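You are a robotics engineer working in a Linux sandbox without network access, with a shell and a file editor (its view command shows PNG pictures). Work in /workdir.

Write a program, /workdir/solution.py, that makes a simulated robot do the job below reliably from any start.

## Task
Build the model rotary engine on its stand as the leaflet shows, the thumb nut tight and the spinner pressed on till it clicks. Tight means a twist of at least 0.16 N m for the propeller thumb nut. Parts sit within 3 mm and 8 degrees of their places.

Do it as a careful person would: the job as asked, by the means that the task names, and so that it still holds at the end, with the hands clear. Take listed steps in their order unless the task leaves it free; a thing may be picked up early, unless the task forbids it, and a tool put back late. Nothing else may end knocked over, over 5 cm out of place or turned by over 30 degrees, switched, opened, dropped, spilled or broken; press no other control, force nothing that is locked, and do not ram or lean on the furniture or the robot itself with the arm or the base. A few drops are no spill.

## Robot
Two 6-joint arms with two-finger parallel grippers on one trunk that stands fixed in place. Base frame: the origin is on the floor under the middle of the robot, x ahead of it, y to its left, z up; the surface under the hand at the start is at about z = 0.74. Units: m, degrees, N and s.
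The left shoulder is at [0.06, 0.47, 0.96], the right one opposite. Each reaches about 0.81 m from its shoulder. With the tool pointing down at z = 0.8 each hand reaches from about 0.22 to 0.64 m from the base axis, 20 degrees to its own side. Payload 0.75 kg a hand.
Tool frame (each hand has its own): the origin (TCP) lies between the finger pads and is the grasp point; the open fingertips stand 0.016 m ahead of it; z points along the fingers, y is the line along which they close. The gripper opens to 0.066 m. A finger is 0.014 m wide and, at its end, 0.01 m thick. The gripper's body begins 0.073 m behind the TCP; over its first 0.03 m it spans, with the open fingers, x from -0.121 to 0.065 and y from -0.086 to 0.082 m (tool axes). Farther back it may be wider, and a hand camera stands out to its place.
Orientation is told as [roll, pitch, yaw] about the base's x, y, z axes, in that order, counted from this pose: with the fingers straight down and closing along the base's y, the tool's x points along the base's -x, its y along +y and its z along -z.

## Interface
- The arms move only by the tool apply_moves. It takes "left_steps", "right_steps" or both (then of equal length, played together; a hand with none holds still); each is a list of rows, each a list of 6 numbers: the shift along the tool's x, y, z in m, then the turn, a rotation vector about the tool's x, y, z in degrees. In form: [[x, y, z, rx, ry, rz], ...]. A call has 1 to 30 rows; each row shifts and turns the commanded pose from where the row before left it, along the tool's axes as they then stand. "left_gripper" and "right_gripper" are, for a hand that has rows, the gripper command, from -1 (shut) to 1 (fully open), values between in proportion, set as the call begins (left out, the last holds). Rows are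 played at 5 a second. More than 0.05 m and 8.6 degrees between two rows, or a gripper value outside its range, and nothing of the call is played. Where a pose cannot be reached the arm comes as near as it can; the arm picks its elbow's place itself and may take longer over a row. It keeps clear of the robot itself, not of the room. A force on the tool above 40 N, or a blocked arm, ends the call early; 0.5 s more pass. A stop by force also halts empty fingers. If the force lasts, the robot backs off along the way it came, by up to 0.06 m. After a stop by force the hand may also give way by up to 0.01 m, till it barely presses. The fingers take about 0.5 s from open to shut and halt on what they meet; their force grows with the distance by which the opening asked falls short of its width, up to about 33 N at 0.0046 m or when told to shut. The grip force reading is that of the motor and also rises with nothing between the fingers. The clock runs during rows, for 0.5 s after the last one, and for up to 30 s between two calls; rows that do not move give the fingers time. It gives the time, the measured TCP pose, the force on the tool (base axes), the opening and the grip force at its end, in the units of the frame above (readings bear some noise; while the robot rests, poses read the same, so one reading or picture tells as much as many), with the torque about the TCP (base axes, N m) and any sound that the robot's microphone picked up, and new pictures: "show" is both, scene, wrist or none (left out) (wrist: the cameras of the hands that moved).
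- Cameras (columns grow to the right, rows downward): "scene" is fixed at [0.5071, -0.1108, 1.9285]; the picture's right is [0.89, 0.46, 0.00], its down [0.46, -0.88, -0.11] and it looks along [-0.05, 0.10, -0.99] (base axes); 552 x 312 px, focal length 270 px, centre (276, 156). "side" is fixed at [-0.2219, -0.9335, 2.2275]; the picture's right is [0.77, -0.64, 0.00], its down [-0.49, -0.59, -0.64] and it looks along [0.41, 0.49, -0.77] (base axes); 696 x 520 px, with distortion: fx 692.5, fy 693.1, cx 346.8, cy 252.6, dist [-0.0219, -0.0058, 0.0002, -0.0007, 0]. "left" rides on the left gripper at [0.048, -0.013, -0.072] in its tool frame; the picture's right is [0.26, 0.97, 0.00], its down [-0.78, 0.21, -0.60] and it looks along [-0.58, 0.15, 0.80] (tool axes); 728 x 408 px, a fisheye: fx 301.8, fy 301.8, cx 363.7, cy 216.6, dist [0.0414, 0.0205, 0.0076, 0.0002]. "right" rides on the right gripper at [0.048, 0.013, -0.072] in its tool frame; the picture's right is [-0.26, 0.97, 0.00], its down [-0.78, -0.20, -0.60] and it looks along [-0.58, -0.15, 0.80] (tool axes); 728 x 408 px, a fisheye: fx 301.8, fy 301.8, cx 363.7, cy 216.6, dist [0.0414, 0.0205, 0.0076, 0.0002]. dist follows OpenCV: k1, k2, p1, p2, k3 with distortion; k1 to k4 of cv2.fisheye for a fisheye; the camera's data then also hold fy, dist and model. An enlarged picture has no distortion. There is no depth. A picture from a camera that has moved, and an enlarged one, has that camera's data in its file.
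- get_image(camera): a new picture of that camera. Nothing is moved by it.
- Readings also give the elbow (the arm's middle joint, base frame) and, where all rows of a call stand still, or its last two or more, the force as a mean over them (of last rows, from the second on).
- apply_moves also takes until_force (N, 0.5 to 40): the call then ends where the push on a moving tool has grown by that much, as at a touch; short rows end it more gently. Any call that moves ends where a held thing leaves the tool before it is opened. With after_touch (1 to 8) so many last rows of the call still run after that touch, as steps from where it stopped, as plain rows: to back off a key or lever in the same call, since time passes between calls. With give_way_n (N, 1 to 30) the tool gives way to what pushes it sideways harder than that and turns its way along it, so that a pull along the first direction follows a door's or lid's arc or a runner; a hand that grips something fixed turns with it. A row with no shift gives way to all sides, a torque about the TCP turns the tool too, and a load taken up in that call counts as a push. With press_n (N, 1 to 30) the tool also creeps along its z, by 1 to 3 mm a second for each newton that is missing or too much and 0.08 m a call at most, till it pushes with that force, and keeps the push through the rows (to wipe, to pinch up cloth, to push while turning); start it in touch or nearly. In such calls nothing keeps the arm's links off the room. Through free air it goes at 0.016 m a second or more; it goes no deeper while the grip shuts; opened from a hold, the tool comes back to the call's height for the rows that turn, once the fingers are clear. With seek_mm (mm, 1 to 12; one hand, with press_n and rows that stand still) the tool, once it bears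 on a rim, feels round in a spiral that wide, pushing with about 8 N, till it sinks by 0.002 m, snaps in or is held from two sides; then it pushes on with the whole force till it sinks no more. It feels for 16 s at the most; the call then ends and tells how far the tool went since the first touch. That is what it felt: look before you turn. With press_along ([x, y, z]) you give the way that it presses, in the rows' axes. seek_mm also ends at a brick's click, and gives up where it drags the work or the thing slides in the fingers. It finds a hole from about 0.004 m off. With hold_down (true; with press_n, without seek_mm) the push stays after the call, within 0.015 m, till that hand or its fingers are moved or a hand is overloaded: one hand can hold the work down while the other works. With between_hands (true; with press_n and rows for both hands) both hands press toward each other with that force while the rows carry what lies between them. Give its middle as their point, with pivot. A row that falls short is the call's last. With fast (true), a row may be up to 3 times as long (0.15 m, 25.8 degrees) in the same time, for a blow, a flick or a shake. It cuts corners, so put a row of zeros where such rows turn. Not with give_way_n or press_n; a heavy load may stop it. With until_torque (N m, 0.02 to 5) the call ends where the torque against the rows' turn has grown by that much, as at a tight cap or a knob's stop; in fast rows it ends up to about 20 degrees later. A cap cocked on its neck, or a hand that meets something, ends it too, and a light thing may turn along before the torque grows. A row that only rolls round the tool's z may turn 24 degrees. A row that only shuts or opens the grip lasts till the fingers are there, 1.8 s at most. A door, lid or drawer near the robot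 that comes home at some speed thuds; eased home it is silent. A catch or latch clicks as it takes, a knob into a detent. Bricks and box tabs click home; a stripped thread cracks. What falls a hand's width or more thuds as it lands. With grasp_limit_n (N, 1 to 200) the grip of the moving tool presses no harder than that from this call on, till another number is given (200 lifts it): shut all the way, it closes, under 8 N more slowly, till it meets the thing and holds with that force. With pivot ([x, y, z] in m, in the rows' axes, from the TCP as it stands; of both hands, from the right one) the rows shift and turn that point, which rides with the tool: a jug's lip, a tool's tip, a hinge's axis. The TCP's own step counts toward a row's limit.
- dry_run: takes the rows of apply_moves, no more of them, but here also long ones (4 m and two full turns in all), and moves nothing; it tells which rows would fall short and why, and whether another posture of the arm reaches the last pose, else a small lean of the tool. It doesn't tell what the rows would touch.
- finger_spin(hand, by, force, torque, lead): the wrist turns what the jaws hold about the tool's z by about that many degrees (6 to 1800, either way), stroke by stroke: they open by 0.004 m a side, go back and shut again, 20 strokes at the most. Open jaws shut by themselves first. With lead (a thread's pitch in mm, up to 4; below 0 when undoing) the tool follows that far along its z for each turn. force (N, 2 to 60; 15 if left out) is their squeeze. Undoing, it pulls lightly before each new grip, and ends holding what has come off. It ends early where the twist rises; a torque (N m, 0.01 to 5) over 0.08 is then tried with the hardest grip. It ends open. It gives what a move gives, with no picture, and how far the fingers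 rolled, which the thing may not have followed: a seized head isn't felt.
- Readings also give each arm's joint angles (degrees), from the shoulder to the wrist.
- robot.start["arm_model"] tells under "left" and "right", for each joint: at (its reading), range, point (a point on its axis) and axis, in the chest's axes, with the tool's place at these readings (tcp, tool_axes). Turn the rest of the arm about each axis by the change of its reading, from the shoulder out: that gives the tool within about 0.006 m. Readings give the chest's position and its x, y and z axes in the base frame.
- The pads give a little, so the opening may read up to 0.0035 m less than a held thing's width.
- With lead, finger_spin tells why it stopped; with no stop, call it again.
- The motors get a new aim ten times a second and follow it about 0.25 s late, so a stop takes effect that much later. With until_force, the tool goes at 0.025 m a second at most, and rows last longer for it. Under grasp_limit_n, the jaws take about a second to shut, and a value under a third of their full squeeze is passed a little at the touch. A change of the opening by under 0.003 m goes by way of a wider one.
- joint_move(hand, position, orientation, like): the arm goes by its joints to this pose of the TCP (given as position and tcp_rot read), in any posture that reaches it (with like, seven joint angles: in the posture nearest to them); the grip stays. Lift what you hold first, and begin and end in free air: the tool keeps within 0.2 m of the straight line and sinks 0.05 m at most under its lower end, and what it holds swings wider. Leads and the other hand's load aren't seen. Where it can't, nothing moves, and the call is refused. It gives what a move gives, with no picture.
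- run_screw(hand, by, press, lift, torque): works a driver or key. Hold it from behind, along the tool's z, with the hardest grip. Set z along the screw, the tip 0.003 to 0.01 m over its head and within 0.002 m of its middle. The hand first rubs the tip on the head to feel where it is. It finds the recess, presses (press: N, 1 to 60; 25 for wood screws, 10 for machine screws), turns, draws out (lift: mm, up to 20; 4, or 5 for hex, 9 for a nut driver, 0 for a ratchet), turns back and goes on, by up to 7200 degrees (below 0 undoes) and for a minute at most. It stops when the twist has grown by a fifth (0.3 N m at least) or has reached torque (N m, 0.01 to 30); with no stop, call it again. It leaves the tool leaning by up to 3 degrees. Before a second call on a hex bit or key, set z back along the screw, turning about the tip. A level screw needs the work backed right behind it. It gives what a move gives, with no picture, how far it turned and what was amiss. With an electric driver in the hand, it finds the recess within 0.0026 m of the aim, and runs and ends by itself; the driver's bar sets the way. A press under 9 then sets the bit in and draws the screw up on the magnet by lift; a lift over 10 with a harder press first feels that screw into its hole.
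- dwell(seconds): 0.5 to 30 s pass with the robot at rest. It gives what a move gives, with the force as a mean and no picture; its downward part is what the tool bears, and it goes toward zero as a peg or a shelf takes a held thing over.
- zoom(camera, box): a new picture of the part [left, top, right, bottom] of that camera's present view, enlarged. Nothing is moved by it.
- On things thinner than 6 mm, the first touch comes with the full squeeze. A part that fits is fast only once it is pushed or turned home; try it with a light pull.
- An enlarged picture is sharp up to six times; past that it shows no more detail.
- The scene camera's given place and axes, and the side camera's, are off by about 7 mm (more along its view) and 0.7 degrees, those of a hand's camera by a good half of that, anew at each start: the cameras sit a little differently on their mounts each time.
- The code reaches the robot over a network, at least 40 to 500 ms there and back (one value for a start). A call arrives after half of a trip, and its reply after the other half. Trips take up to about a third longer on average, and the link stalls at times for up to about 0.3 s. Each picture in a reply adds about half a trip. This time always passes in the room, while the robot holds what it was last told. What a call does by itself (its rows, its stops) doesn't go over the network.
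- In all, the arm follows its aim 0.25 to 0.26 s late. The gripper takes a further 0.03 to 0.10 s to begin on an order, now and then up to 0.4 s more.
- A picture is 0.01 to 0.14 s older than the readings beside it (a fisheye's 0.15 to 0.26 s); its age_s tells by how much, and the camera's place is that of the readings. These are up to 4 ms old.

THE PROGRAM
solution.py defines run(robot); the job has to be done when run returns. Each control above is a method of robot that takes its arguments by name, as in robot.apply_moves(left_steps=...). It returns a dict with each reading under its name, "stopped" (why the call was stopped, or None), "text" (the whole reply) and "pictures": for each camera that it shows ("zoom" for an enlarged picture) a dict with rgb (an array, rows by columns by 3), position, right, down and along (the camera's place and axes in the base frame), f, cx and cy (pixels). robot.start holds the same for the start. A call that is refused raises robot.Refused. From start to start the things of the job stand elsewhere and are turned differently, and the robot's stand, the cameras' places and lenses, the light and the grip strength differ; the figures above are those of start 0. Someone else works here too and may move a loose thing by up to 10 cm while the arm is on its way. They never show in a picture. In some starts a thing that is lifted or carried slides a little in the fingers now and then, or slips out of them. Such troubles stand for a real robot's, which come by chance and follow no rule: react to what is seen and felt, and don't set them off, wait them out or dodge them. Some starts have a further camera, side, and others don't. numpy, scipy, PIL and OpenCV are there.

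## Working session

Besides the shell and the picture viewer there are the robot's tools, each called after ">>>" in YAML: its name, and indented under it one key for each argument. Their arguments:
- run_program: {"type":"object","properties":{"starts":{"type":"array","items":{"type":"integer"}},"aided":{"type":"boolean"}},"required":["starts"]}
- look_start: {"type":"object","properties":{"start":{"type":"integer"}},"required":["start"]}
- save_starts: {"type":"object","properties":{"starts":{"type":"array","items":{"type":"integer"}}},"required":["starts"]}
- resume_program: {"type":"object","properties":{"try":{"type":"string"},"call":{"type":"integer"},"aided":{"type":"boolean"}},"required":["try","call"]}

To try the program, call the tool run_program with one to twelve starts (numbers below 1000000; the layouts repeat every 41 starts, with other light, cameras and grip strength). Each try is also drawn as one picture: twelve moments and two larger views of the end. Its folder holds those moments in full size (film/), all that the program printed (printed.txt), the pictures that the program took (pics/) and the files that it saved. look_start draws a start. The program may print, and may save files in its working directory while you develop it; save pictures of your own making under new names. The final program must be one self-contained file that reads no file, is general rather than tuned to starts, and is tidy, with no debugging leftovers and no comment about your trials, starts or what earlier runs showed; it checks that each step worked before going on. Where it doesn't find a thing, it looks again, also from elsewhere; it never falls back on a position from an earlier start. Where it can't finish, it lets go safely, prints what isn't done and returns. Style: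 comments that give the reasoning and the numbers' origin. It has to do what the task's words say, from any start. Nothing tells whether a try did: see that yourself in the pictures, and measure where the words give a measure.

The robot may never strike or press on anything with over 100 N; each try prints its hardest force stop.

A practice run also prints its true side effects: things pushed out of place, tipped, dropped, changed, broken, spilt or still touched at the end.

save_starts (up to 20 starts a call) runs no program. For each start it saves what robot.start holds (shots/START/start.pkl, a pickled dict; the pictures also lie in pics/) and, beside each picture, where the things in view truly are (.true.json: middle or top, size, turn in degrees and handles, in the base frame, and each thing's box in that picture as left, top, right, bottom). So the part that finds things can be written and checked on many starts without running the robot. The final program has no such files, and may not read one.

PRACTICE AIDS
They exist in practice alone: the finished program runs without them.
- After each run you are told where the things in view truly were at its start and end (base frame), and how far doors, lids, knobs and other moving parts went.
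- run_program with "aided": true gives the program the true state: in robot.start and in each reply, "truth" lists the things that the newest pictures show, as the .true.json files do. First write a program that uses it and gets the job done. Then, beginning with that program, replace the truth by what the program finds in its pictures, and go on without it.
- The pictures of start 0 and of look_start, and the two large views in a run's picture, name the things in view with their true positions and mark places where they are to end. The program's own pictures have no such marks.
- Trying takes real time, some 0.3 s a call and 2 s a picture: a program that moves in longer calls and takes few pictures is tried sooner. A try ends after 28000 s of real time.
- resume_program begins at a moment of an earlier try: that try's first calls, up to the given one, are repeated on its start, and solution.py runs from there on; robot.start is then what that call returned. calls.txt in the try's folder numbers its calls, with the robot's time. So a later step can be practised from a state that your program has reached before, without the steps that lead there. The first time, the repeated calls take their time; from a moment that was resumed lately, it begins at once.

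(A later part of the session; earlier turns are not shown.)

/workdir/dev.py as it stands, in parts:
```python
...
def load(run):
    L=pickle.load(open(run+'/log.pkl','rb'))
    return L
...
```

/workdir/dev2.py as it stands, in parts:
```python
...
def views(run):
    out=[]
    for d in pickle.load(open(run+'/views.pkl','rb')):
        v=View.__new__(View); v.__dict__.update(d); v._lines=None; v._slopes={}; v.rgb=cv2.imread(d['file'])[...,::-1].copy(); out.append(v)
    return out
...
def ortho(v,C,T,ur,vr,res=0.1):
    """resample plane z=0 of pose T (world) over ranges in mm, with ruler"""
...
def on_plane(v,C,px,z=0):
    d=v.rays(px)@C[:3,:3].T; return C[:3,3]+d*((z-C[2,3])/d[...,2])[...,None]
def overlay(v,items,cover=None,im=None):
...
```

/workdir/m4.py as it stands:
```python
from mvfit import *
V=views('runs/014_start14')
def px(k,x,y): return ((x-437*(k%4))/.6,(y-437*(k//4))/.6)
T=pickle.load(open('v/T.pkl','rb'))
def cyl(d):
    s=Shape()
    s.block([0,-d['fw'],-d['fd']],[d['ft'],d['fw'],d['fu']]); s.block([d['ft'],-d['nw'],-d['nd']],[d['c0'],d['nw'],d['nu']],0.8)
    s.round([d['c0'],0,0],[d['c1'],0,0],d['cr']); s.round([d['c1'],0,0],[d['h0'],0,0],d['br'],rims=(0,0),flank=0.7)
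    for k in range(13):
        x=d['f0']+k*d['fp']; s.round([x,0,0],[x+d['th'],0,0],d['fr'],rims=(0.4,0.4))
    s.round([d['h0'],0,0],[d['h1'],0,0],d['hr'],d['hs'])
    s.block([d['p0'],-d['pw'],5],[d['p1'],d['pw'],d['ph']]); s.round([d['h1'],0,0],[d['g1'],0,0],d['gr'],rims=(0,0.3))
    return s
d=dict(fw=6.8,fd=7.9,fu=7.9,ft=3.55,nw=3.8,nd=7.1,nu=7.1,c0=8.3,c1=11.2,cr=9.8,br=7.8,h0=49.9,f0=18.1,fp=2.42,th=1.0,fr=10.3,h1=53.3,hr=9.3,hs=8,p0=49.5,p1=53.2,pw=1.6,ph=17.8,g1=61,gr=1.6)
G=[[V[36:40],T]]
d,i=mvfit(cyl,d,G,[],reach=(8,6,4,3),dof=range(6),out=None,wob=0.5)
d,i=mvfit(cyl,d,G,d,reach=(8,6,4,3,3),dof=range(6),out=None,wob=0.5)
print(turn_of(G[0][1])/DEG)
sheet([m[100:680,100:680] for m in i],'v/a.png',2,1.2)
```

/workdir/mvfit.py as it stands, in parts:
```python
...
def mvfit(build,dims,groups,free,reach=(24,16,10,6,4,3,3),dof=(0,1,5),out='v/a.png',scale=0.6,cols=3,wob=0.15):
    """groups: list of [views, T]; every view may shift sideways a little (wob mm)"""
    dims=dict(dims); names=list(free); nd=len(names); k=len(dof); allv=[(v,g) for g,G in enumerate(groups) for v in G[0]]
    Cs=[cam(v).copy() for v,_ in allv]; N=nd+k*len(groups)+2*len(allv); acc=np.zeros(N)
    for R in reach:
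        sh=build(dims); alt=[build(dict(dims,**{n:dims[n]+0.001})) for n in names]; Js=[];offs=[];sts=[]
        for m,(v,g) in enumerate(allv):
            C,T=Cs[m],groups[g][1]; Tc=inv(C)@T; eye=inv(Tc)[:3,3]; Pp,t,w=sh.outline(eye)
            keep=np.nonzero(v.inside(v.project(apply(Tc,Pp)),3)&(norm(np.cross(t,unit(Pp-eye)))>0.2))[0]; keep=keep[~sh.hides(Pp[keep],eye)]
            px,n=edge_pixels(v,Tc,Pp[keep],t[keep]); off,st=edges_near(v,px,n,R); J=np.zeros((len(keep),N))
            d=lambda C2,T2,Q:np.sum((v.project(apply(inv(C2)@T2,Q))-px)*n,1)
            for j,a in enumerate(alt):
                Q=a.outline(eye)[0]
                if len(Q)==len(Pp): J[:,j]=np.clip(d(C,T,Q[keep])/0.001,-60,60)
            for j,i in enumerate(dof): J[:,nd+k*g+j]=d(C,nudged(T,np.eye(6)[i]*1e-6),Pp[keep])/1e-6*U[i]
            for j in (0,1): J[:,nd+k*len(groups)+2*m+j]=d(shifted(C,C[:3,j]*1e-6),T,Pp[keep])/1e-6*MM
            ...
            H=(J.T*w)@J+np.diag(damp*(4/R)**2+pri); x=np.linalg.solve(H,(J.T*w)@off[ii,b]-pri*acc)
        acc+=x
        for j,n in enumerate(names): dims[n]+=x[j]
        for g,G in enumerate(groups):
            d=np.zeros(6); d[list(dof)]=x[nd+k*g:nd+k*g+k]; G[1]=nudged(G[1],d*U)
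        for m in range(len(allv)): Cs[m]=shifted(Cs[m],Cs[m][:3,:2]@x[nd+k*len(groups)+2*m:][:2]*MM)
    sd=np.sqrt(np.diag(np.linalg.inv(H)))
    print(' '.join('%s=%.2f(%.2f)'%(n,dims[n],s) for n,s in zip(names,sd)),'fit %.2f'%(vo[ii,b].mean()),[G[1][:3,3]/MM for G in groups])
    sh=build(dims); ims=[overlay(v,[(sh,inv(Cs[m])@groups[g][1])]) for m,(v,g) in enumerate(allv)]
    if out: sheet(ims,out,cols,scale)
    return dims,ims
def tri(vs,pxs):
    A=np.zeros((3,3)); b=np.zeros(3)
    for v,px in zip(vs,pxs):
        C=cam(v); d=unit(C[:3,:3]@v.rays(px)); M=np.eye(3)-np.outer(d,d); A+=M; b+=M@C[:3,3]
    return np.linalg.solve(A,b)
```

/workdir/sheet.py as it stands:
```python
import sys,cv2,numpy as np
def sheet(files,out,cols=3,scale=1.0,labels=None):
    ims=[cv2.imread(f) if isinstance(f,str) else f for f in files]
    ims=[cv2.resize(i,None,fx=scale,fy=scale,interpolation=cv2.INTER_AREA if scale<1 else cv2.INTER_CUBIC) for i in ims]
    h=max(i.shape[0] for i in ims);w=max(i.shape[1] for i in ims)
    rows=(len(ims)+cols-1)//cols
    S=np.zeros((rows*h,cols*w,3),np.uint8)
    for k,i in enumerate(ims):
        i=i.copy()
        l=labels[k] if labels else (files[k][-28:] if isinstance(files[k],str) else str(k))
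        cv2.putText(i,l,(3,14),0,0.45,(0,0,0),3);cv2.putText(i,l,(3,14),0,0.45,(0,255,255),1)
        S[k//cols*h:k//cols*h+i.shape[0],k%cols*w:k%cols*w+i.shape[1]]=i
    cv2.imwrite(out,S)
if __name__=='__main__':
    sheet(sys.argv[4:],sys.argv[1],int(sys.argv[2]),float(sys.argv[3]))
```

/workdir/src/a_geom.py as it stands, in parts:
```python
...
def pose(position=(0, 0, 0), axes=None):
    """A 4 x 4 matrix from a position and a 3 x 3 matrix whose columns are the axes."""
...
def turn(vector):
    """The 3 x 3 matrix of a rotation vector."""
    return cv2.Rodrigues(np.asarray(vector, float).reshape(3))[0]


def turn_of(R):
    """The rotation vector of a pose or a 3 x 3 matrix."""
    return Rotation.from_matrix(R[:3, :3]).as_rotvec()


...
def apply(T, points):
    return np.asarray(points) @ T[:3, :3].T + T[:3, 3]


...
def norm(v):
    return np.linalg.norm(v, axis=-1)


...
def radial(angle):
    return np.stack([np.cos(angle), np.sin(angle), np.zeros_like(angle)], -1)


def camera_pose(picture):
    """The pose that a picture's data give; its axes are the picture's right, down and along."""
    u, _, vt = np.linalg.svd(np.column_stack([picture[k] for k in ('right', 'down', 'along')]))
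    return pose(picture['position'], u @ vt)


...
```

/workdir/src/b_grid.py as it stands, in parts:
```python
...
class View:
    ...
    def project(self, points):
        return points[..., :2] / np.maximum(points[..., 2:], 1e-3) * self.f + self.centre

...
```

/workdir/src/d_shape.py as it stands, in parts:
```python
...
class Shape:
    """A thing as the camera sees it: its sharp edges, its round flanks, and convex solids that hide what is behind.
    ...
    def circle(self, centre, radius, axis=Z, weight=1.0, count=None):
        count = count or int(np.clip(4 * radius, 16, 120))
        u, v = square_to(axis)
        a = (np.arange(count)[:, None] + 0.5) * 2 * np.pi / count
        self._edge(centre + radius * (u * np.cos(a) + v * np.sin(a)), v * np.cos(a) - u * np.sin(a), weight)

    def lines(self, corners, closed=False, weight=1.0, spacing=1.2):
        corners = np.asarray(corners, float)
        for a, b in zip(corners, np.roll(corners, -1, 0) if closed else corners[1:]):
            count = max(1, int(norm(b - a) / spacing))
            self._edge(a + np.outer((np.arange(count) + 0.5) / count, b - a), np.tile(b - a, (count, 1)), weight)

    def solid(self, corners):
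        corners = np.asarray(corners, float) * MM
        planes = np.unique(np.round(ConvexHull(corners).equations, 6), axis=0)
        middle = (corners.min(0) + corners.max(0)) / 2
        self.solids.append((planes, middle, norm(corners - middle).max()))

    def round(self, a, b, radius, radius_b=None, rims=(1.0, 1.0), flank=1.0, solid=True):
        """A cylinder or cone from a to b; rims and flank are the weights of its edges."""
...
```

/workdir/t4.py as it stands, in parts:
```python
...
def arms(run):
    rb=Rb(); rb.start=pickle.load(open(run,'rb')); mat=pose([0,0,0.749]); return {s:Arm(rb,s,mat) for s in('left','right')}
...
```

View /workdir/v/a.png

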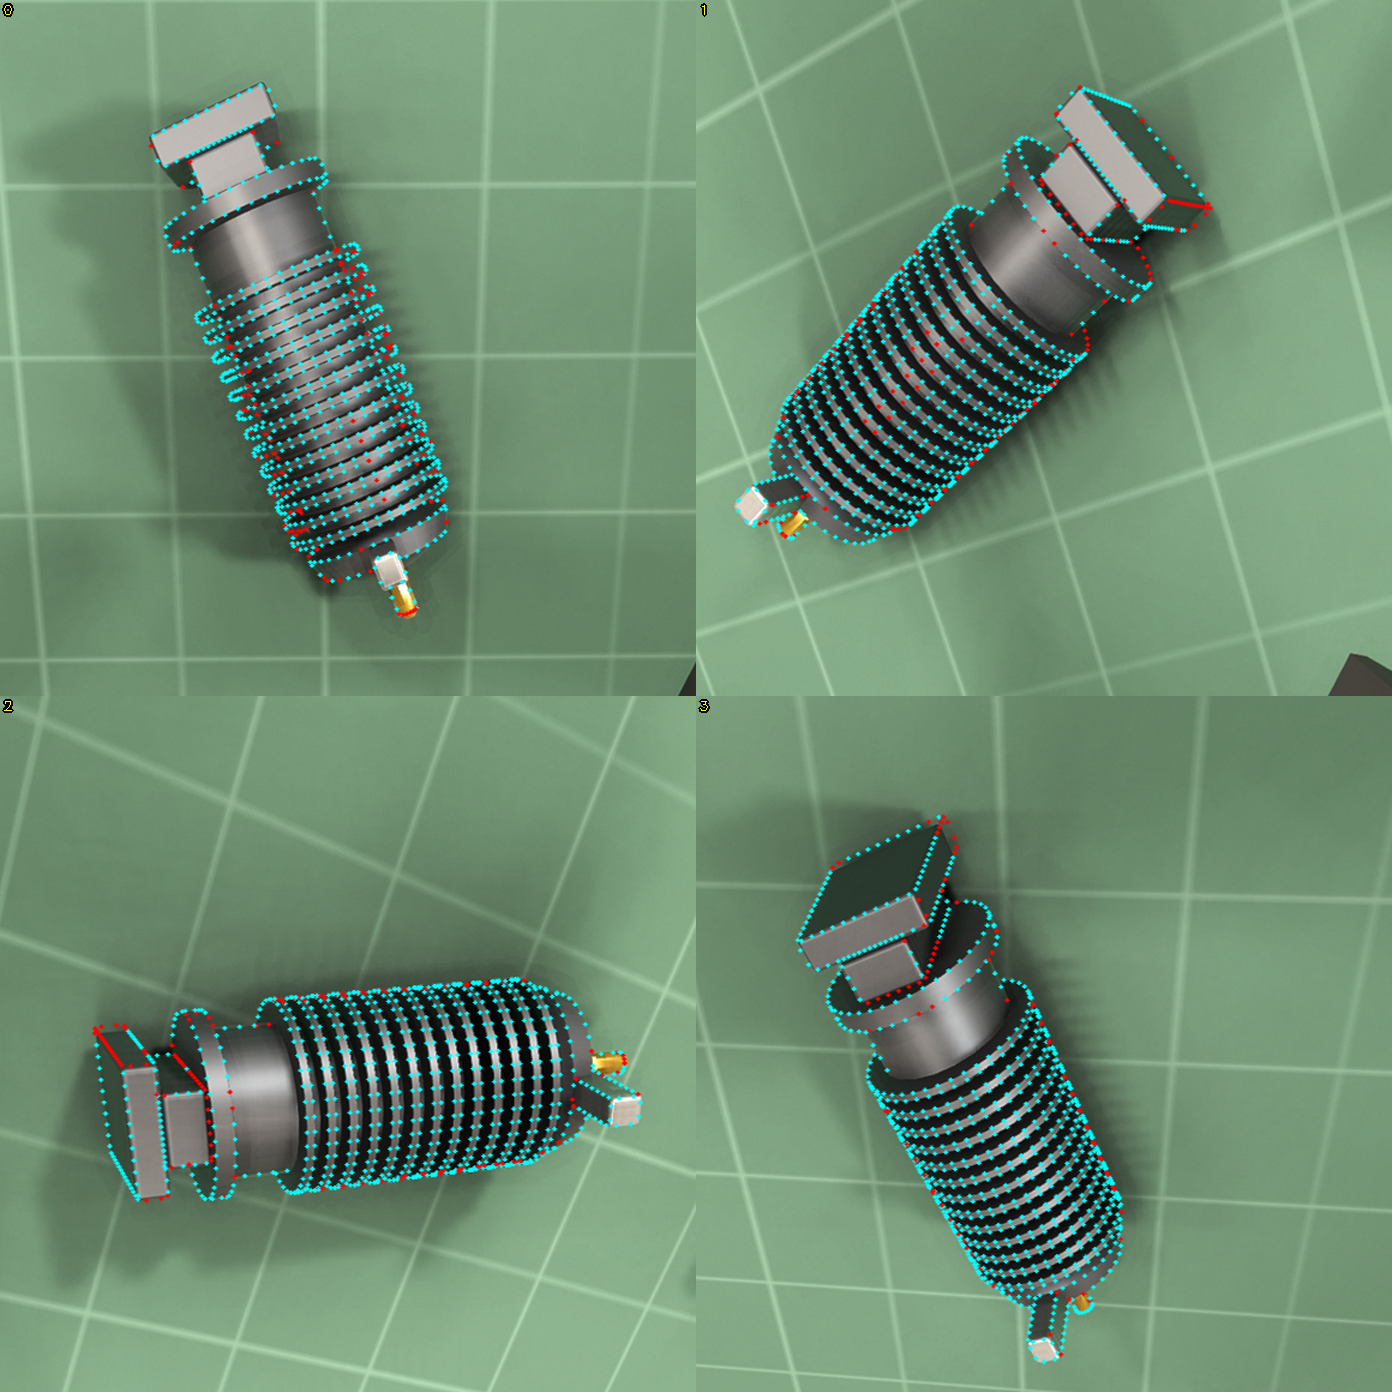

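```bash
cd /workdir && cat >> m4.py <<'EOF'
T=G[0][1]
def crop(v,p,r=110):
    c=np.int32(v.project(apply(inv(v.pose),p))); im=np.pad(v.rgb,((200,200),(200,200),(0,0)))[c[1]+200-r:c[1]+200+r,c[0]+200-r:c[0]+200+r,::-1]
    return np.uint8(255*(im/255.)**0.6)
ims=[crop(V[i],apply(T,[0.004,0,0])) for i in (37,38,39)]
for i,(x,y) in ((42,(1570-1311,580-437)),(44,(305,1030-874)),(45,(725-437,1175-874))):
    c=np.int32([x/.6,y/.6]); ims.append(np.uint8(255*(V[i].rgb[c[1]-110:c[1]+110,c[0]-110:c[0]+110,::-1]/255.)**0.6))
sheet(ims,'v/a.png',3,2.2)
EOF
python3 m4.py >/dev/null
```

```text
(no output)
```

View /workdir/v/a.png

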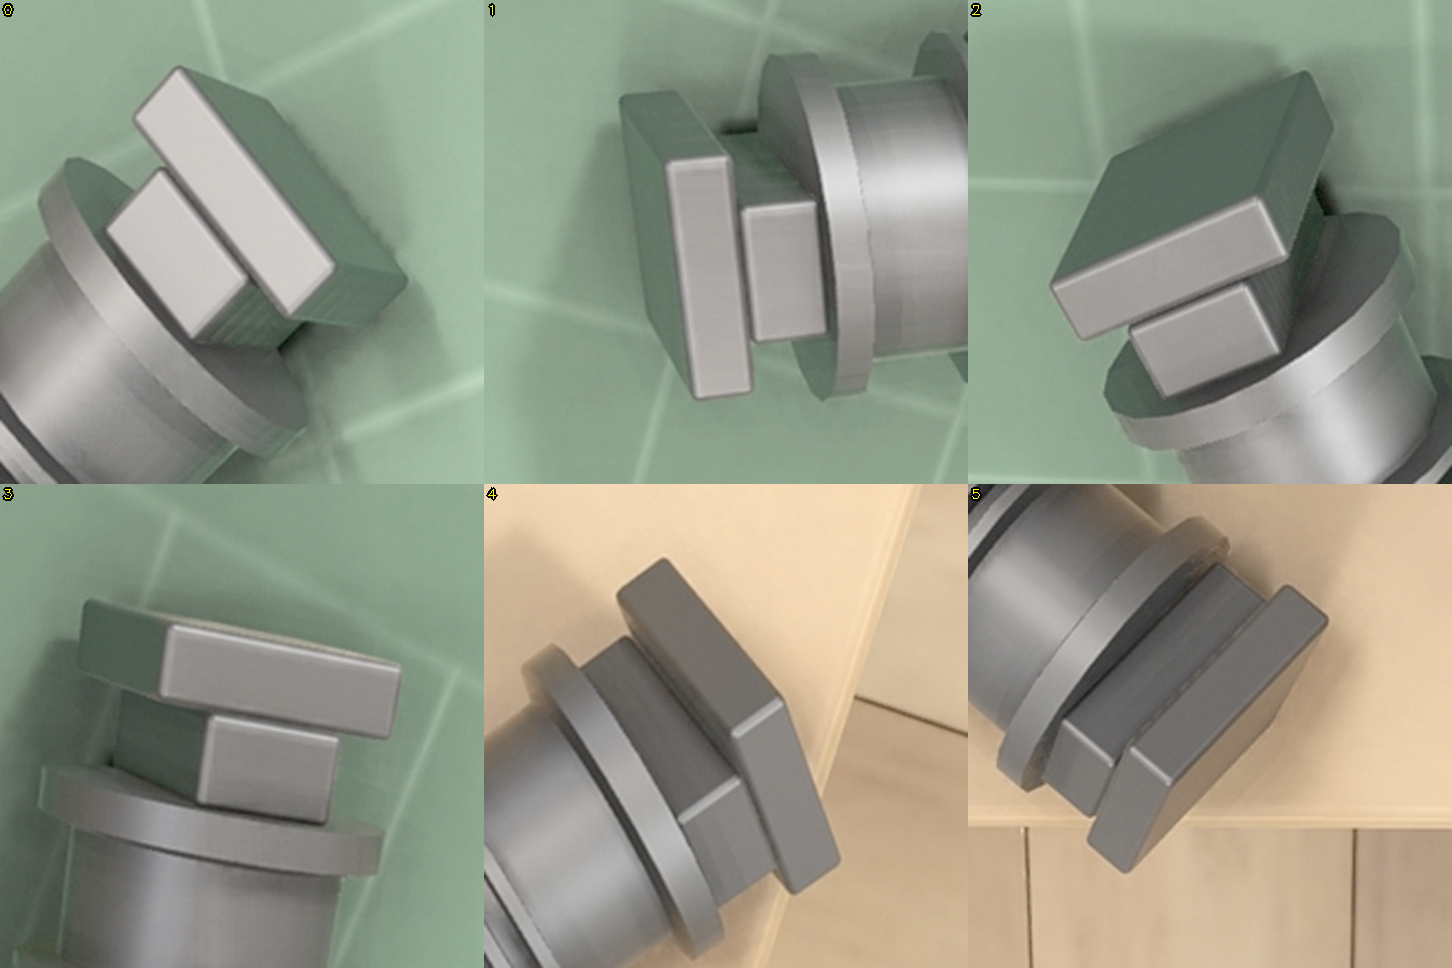

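```bash
cd /workdir && cat > m5.py <<'EOF'
from mvfit import *
V=views('runs/014_start14'); W=views('runs/014_start4')
def px(k,x,y): return ((x-437*(k%4))/.6,(y-437*(k//4))/.6)
def holes(s,d,z):
    s.circle([0,0,z],d['bore'])
    for k in range(3): s.circle(d['pr']*radial(k*120*DEG)+[0,0,z],d['hr'])
c=tri(V[21:23],[px(0,216,251),px(1,606,250)]); h=on_plane(V[21],V[21].pose,px(0,222,222),c[2]); yaw=np.arctan2(*(h-c)[1::-1])
tip=tri(V[21:23],[px(0,346,146),px(1,746,342)]); print(c/MM,tip/MM,norm((tip-c)[:2])/MM,(np.arctan2(*(tip-c)[1::-1])-yaw)/DEG%40)
def rods(d):
    s=Shape(); s.round([0,0,0],[0,0,d['h']],d['R'],rims=(0.5,1)); holes(s,d,d['h'])
    for k in range(9):
        u=radial((k*40+d['a'])*DEG); s.round(u*d['R']+[0,0,d['z0']],u*d['L']+[0,0,d['z1']],d['r'],rims=(0,0.5))
    return s
d=dict(h=14,R=19,bore=4.4,pr=14,hr=2.4,a=0,z0=7,z1=7,L=78,r=1.3); G=[[V[21:24],pose([c[0],c[1],0],turn(Z*yaw))]]
_,i1=mvfit(rods,d,G,d,reach=(16,10,6,4,3),wob=0.4,out=None)
c=tri(V[33:35],[px(2,1091,254),px(3,1486,245)]); h=on_plane(V[33],V[33].pose,px(2,1104,229),c[2]); yaw=np.arctan2(*(h-c)[1::-1])
tip=tri(V[33:35],[px(2,1046,76),px(3,1634,131)]); print(c/MM,tip/MM,norm((tip-c)[:2])/MM,(np.arctan2(*(tip-c)[1::-1])-yaw)/DEG%40)
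def intake(d):
    s=Shape(); s.round([0,0,0],[0,0,d['h']],d['R'],rims=(0.5,1)); holes(s,d,d['h'])
    for k in range(9):
        u=radial((k*40+d['a'])*DEG); s.round(u*d['R']+[0,0,d['z0']],u*d['L']+[0,0,d['z1']],d['r'],rims=(0,0))
        w=radial((k*40+d['b'])*DEG); s.round(w*d['L2']+[0,0,d['z2']],w*d['L2']+[0,0,d['z3']],d['r2'],rims=(0,1))
    return s
d=dict(h=16,R=22,bore=4.4,pr=14,hr=2.4,a=0,b=0,z0=6,z1=6,L=66,r=2.2,L2=norm((tip-c)[:2])/MM,z2=tip[2]/MM-4,z3=tip[2]/MM,r2=2.3); G=[[V[33:36],pose([c[0],c[1],0],turn(Z*yaw))]]
_,i2=mvfit(intake,d,G,[k for k in d if k not in('L','z2')],reach=(16,10,6,4,3),wob=0.4,out=None)
c=tri(W[15:17],[px(2,1101,270),px(3,1488,252)]); t=on_plane(W[15],W[15].pose,px(2,915,140),0.007); print(c/MM,norm(t-c)/MM)
T=pose([c[0],c[1],0.007],turn(Z*np.arctan2(*(t-c)[1::-1])))
sheet(i1[1:]+i2[1:],'v/a.png',2,0.9)
sheet([ortho(W[i],W[i].pose,T,(-140,140),(-28,28),0.2) for i in (15,16,17)],'v/b.png',1,1)
EOF
python3 m5.py
```

```text
[ 597.28 -338.48   10.53] [ 550.23 -272.21   -4.58] 81.27715431669111 38.759807589807274
h=12.85(0.28) R=21.16(0.03) bore=4.32(0.04) pr=14.10(0.04) hr=2.31(0.02) a=-0.07(0.14) z0=1.03(0.29) z1=1.11(0.29) L=79.60(0.11) r=0.62(0.01) fit 0.60 [array([ 596.84, -338.9 ,    0.  ])]
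[615.95 383.81  17.42] [546.97 358.07   9.78] 73.62701361595548 2.577999032041589
h=15.75(0.20) R=23.03(0.03) bore=4.32(0.04) pr=14.02(0.03) hr=2.31(0.02) a=-0.93(0.12) b=0.03(0.12) z0=2.23(0.23) z1=3.30(0.22) r=1.62(0.01) L2=74.07(0.08) z3=13.16(0.20) r2=2.36(0.01) fit 0.50 [array([616.68, 383.65,   0.  ])]
[394.5  -95.44  11.92] 128.36870099586727
```

View /workdir/v/a.png

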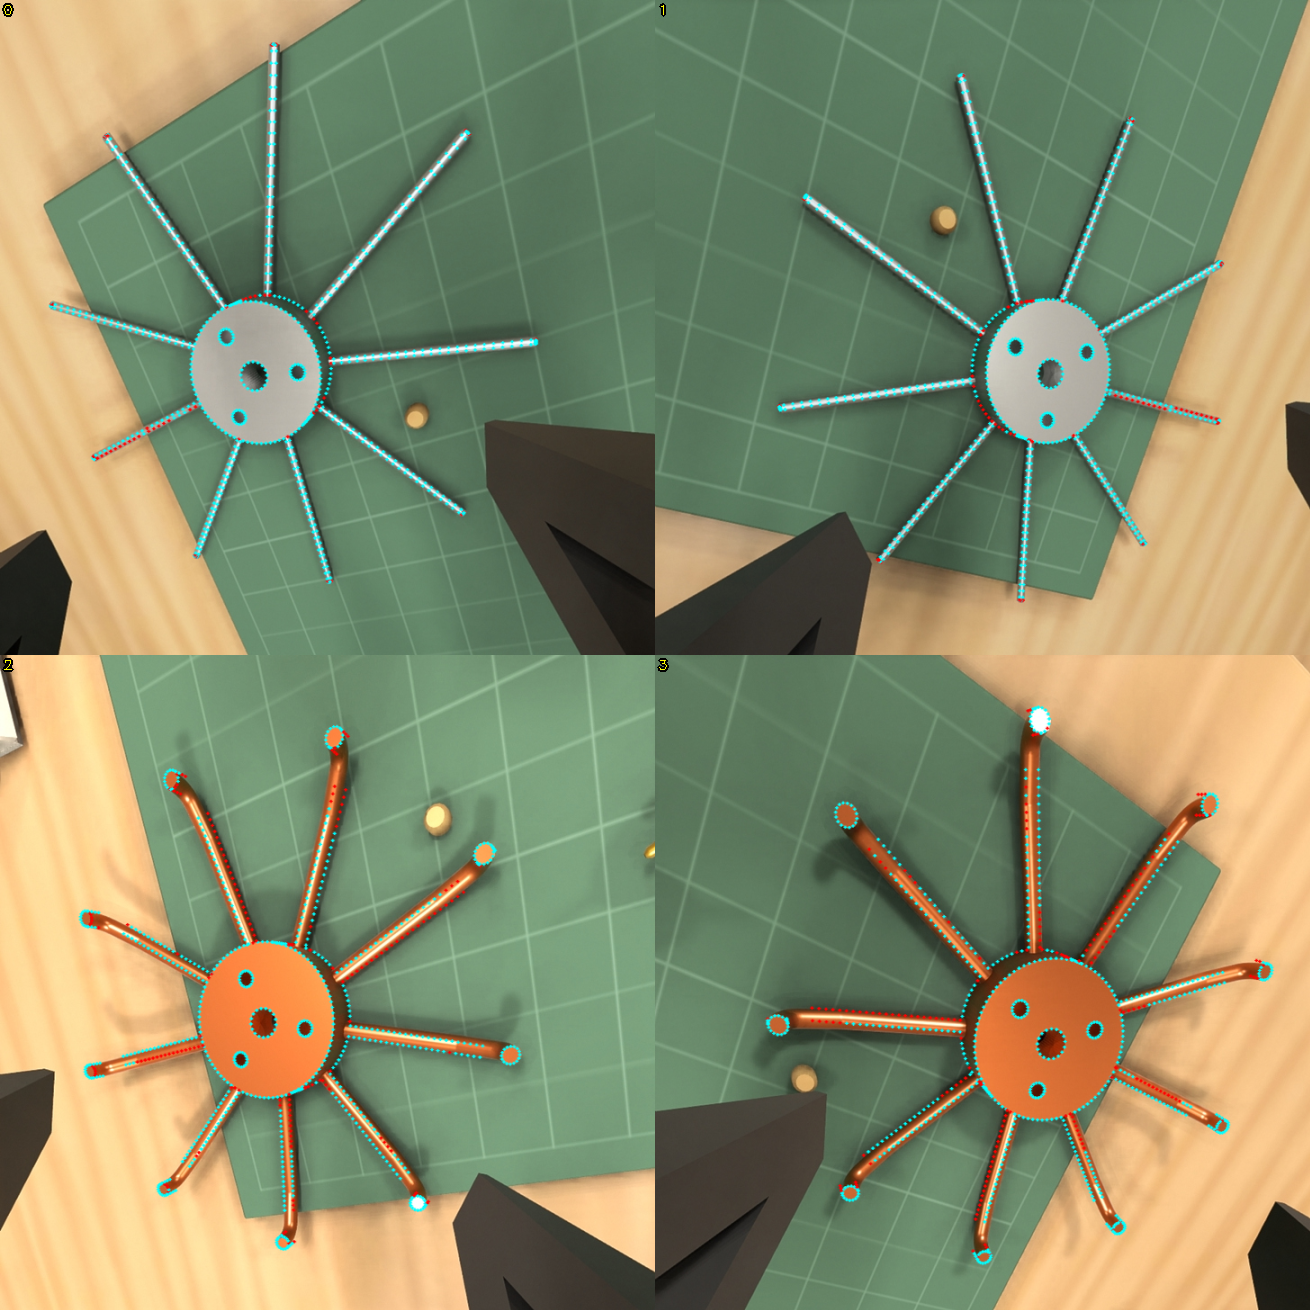

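View /workdir/v/b.png

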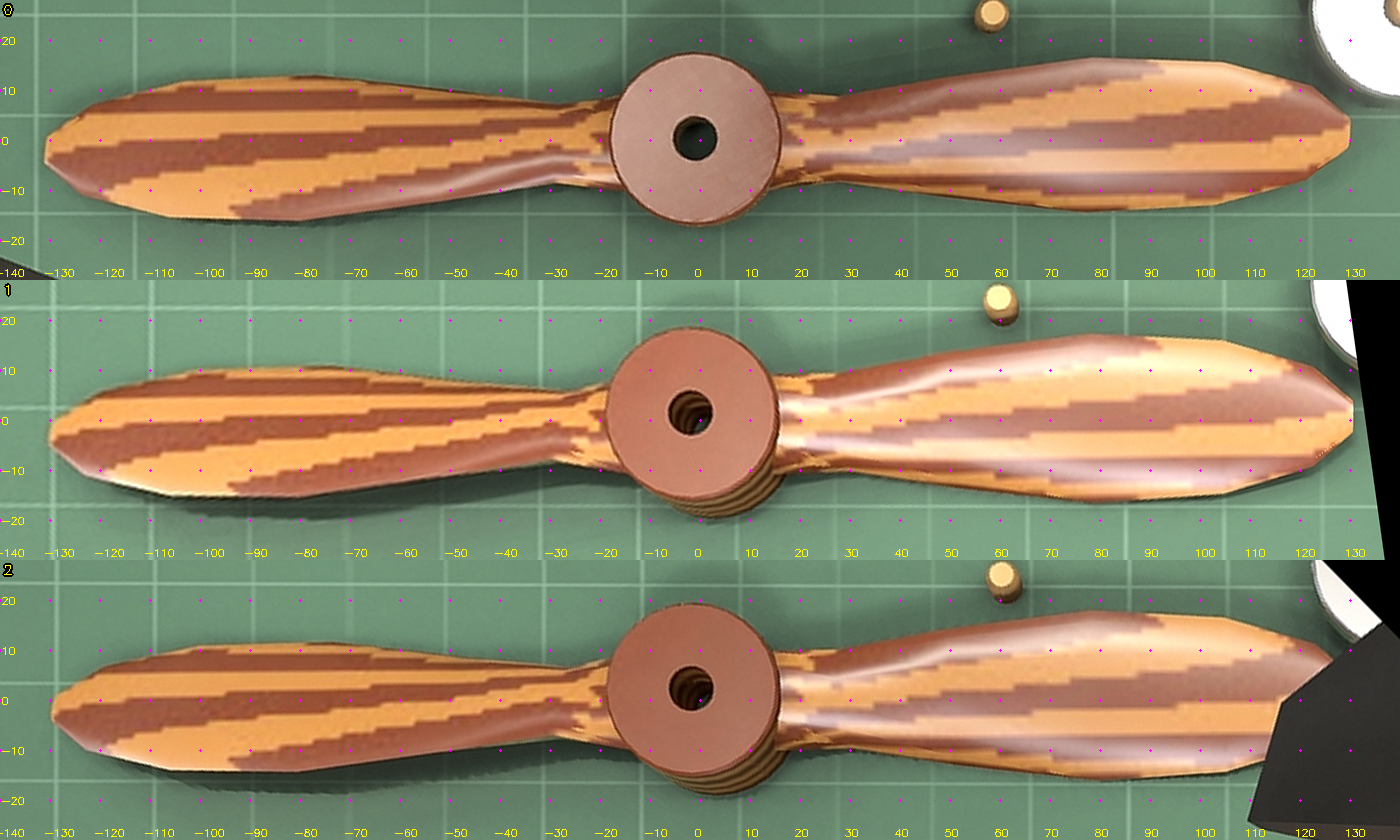

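```bash
cd /workdir
ls shots/14 shots/14/pics 2>/dev/null; python3 - <<'EOF'
import pickle,numpy as np,glob
s=pickle.load(open('/workdir/shots/14/start.pkl','rb'))
print(s.keys()); print(s['arm_model']['left'])
print([ (i,list(pickle.load(open('/workdir/shots/%d/start.pkl'%i,'rb'))['pictures'])) for i in range(0,40,5)])
print(sum('side' in pickle.load(open('/workdir/shots/%d/start.pkl'%i,'rb'))['pictures'] for i in range(40)))
EOF
python3 sheet.py v/a.png 2 1.3 $(ls shots/14/pics/*scene.png shots/7/pics/*scene.png shots/22/pics/*scene.png shots/31/pics/*scene.png) ; head -c 900 shots/14/pics/*scene.true.json
```

```text
shots/14:
pics
start.pkl

shots/14/pics:
000_left.json
000_left.png
000_left.true.json
000_right.json
000_right.png
000_right.true.json
000_scene.json
000_scene.png
000_scene.true.json
000_side.json
000_side.png
000_side.true.json
dict_keys(['stopped', 'text', 'clock', 'left_position', 'left_tcp_rot', 'left_wrist_force', 'left_torque', 'left_opening', 'left_gripper_force', 'left_joint angles', 'left_elbow', 'right_position', 'right_tcp_rot', 'right_wrist_force', 'right_torque', 'right_opening', 'right_gripper_force', 'right_joint angles', 'right_elbow', 'chest position', 'chest axes', 'pictures', 'arm_model'])
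{'at': [34.51, 1.46, 0.0, 83.99, 0.07, 95.27, 34.49], 'range': [[-175.0, 175.0], [-104.0, 70.0], [0.0, 0.0], [2.0, 178.0], [-175.0, 175.0], [-105.0, 126.0], [-175.0, 175.0]], 'point': [[0.06, 0.47, -0.048], [0.06, 0.47, 0.0], [0.06, 0.47, 0.0], [0.1154, 0.4319, 0.2984], [0.2796, 0.319, 0.3143], [0.3618, 0.2625, 0.3222], [0.3606, 0.2632, 0.2175]], 'axis': [[0.0, 0.0, -1.0], [0.5665, 0.824, 0.0], [0.0, 0.0, 0.0], [0.5665, 0.824, 0.0], [-0.8214, 0.5648, -0.0794], [0.5666, 0.824, -0.0012], [0.011, -0.0061, 0.9999]], 'slides': [False, False, False, False, False, False, False], 'tcp': [0.3597, 0.2637, 0.1225], 'tool_axes': [[-0.9999, -0.0003, 0.0102], [-0.0003, 1.0, 0.0061], [-0.0102, 0.0061, -0.9999]]}
[(0, ['scene', 'right', 'left', 'side']), (5, ['scene', 'right', 'left', 'side']), (10, ['scene', 'right', 'left', 'side']), (15, ['scene', 'right', 'left', 'side']), (20, ['scene', 'right', 'left', 'side']), (25, ['scene', 'right', 'left', 'side']), (30, ['scene', 'right', 'left', 'side']), (35, ['scene', 'right', 'left', 'side'])]
40
{"time_s": 0.0, "things": [{"name": "mounting ring", "centre": [0.557, 0.143, 0.755], "size": [0.052, 0.052, 0.012], "yaw": -85.0, "tilt": 0, "foot_top_z": [0.749, 0.761], "box": [248, 196, 266, 215]}, {"name": "intake pipe ring", "centre": [0.616, 0.387, 0.757], "size": [0.148, 0.151, 0.016], "yaw": -80.0, "tilt": 0, "foot_top_z": [0.749, 0.765], "box": [283, 253, 339, 309]}, {"name": "crankcase", "centre": [0.585, -0.149, 0.759], "size": [0.068, 0.069, 0.02], "yaw": -90.0, "tilt": 0, "foot_top_z": [0.749, 0.769], "box": [163, 135, 188, 160]}, {"name": "finned cylinder", "centre": [0.409, 0.154, 0.763], "size": [0.054, 0.021, 0.028], "yaw": 155.0, "tilt": 0, "foot_top_z": [0.749, 0.777], "box": [284, 162, 304, 175]}, {"name": "finned cylinder",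 "centre": [0.452, 0.488, 0.753], "size": [0.054, 0.021, 0.028], "yaw": -40.0, "tilt": 45, "foot_top_z": [0.736, 0.77], "box": [363, 251, 385, 26
```

View /workdir/v/a.png

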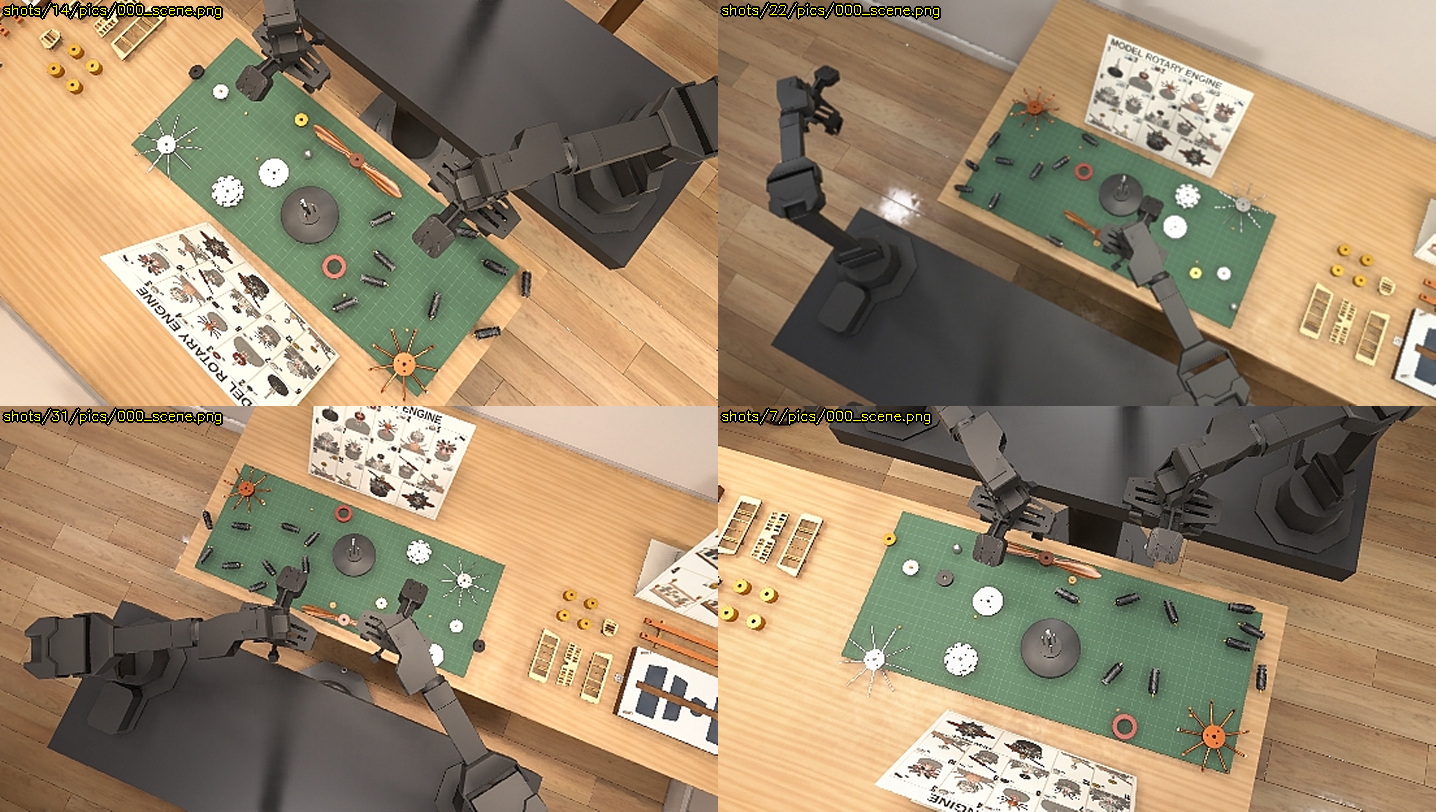

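```bash
cd /workdir && df -h . | tail -1 && cat > m6.py <<'EOF'
from mvfit import *
V=views('runs/007_start3'); F=[v for v in V if v.tag=='fingers']
print([(v.side if hasattr(v,'side') else '',getattr(v,'opening',None)) for v in F]); print(F[0].__dict__.keys())
sheet([np.uint8(255*(v.rgb[...,::-1]/255.)**0.55) for v in F[:6]],'v/a.png',3,0.8)
EOF
ls runs; python3 m6.py
```

```text
/dev/vda        252G  2.1G   80G   3% /
003_start3
004_start3
005_start3
006_start3
007_start3
008_start14
008_start30
008_start4
008_start8
009_start4
009_start8
010_start4
011_start8
012_start8
013_start8
014_start14
014_start4
[('right', 0.0658), ('right', 0.0501), ('right', 0.0351), ('right', 0.0203), ('right', 0.0082), ('right', 0.0), ('right', 0.0662), ('left', 0.0658), ('left', 0.0499), ('left', 0.0349), ('left', 0.0202), ('left', 0.0079), ('left', 0.0), ('left', 0.0654)]
dict_keys(['f', 'centre', 'size', 'read', 'q', 'pose', 'side', 'opening', 'asked', 'tool', 'tag', 'file', '_lines', '_slopes', 'rgb'])
```

View /workdir/v/a.png

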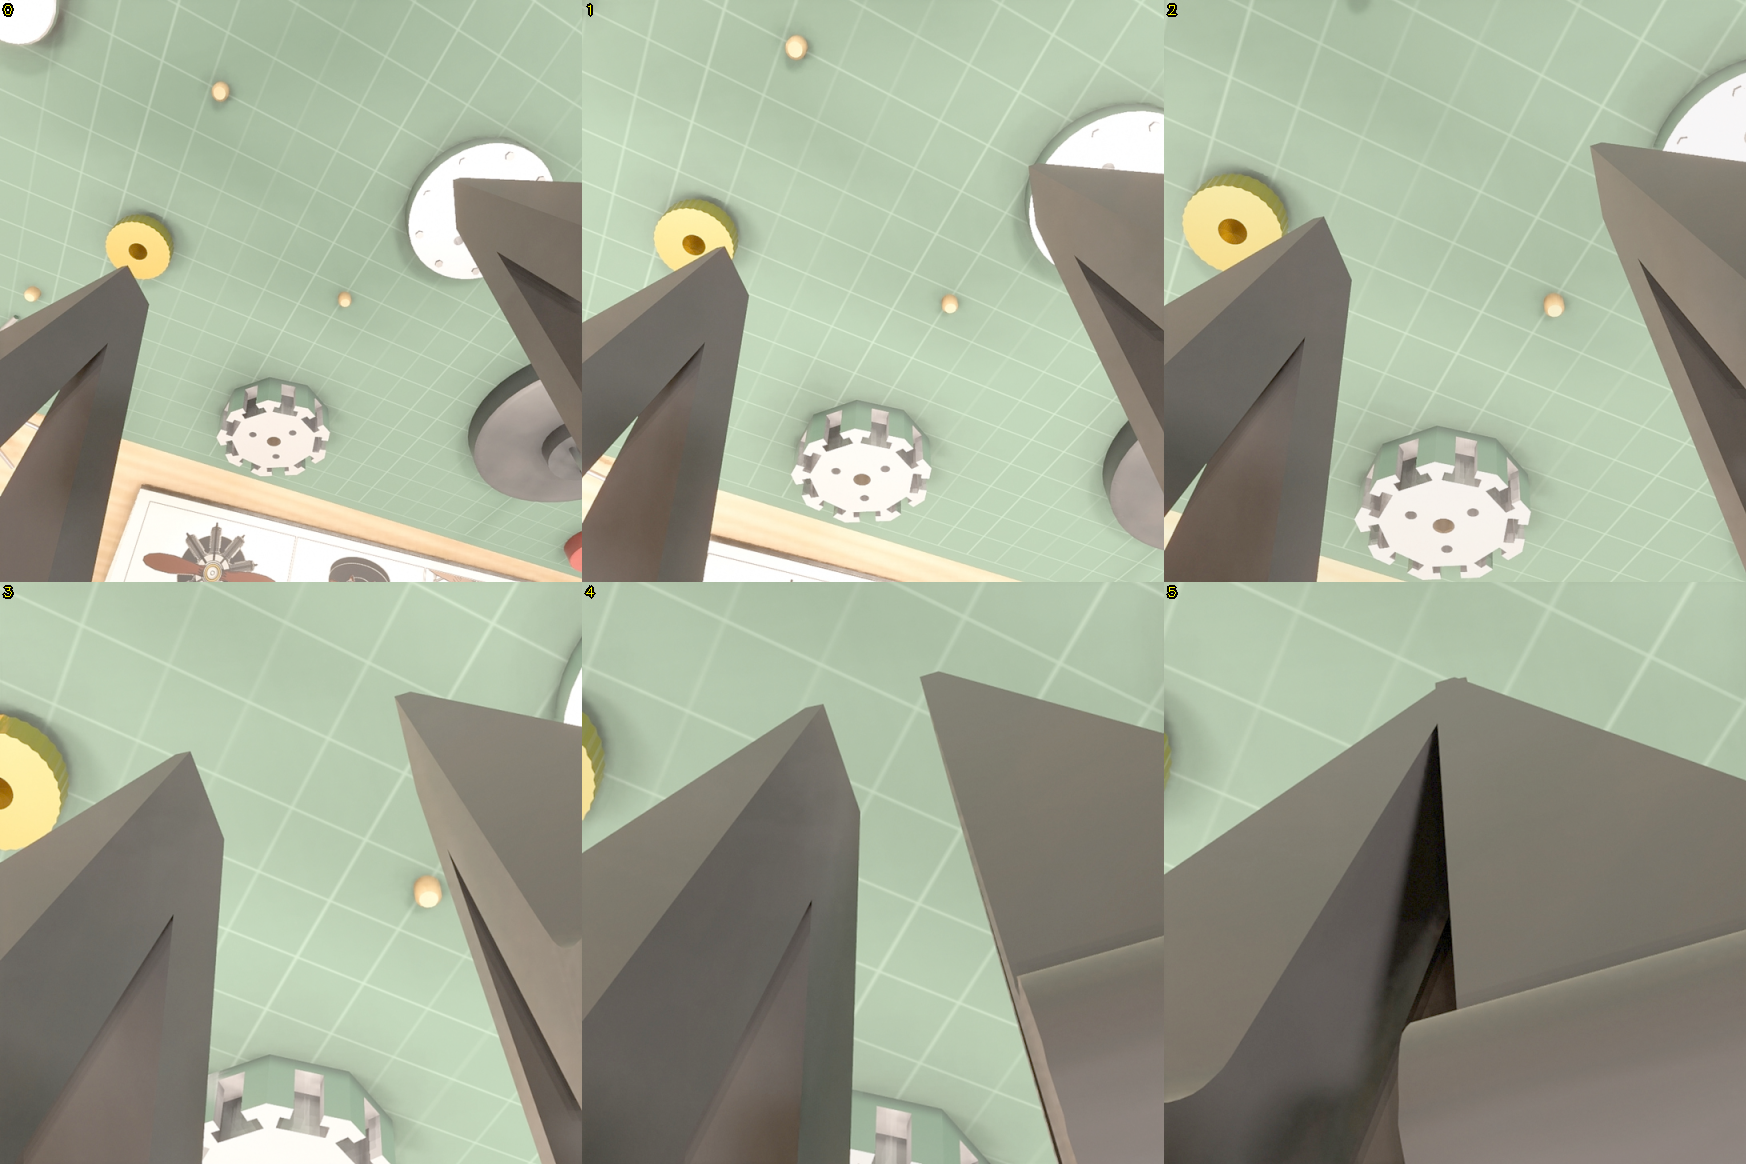

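```bash
cd /workdir && python3 - <<'EOF'
s=open('mvfit.py').read()
s=s.replace("sh=build(dims); alt=[build(dict(dims,**{n:dims[n]+0.001})) for n in names]; Js=[];offs=[];sts=[]","Js=[];offs=[];sts=[]")
s=s.replace("            C,T=Cs[m],groups[g][1];","            if m==0 or per: sh=B(dims,v); alt=[B(dict(dims,**{n:dims[n]+0.001}),v) for n in names]\n            C,T=Cs[m],groups[g][1];")
s=s.replace("    dims=dict(dims); names=list(free);","    per=build.__code__.co_argcount==2; B=build if per else (lambda d,v:build(d))\n    dims=dict(dims); names=list(free);")
s=s.replace("sh=build(dims); ims=[overlay(v,[(sh,","ims=[overlay(v,[(B(dims,v),")
open('mvfit.py','w').write(s)
EOF
cat > m6.py <<'EOF'
from mvfit import *
V=views('runs/007_start3'); F=[v for v in V if v.tag=='fingers']
st=pickle.load(open('shots/3/start.pkl','rb'))
from t4 import arms
A=arms('shots/3/start.pkl')
for v in F: v.pose=inv(A[v.side].home)@camera_pose(A[v.side].lens)@inv(camera_pose(A[v.side].lens))@A[v.side].home@inv(v.tool)@v.pose
def fingers(d,v):
    s=Shape()
    for sg in (1,-1):
        o=v.opening/MM/2*d['k']+d['d']; pts=[]
        for sx in (1,-1):
            a=np.array([sx*d['w'],sg*o,16]); b=np.array([sx*d['W'],sg*(o+d['sl']),-20]); c=np.array([sx*d['w2'],sg*(o+d['th']),16]); e=np.array([sx*d['W2'],sg*(o+d['TH']),-20])
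            s.lines([b,a],spacing=1.013); s.lines([c,e],spacing=1.013); pts+=[a,b,c,e]
        s.lines([pts[0],pts[4]],spacing=0.513); s.solid(pts)
    return s
d=dict(k=1,d=0,w=5,W=16,sl=3,w2=5,W2=16,th=1,TH=15.5)
G=[[F[:5],np.eye(4)],[F[7:12],np.eye(4)]]
d,i=mvfit(fingers,d,G,[],reach=(60,40,24,16),dof=range(3),out=None,wob=0.01)
d,i=mvfit(fingers,d,G,d,reach=(24,16,10,6,4,3),dof=range(3),out=None,wob=0.01)
d,i=mvfit(fingers,d,G,d,reach=(6,4,3),dof=range(6),out=None,wob=0.01)
print([turn_of(g[1])/DEG for g in G],[ (v.asked,v.opening) for v in F[:7]])
sheet([i[k] for k in (0,2,3,5,7,8)],'v/a.png',3,0.6)
EOF
python3 m6.py
```

```text
 fit 0.51 [array([ 2.76,  1.04, -0.8 ]), array([ 2.49,  0.46, -0.58])]
k=1.05(0.00) d=-0.08(0.01) w=5.57(0.02) W=17.42(0.02) sl=3.33(0.02) w2=4.98(0.05) W2=12.04(0.07) th=2.11(0.10) TH=18.37(0.13) fit 0.35 [array([1.53, 0.47, 3.15]), array([0.74, 0.92, 3.07])]
k=1.05(0.00) d=-0.30(0.01) w=5.42(0.02) W=17.67(0.04) sl=3.60(0.03) w2=4.76(0.04) W2=12.55(0.07) th=2.49(0.08) TH=18.61(0.14) fit 0.50 [array([1.59, 0.22, 2.85]), array([0.79, 0.85, 2.72])]
[array([-0.29,  0.91, -0.91]), array([-0.01,  0.88, -0.23])] [(66, 0.0658), (50, 0.0501), (35, 0.0351), (20, 0.0203), (8, 0.0082), (0, 0.0), (66, 0.0662)]
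```

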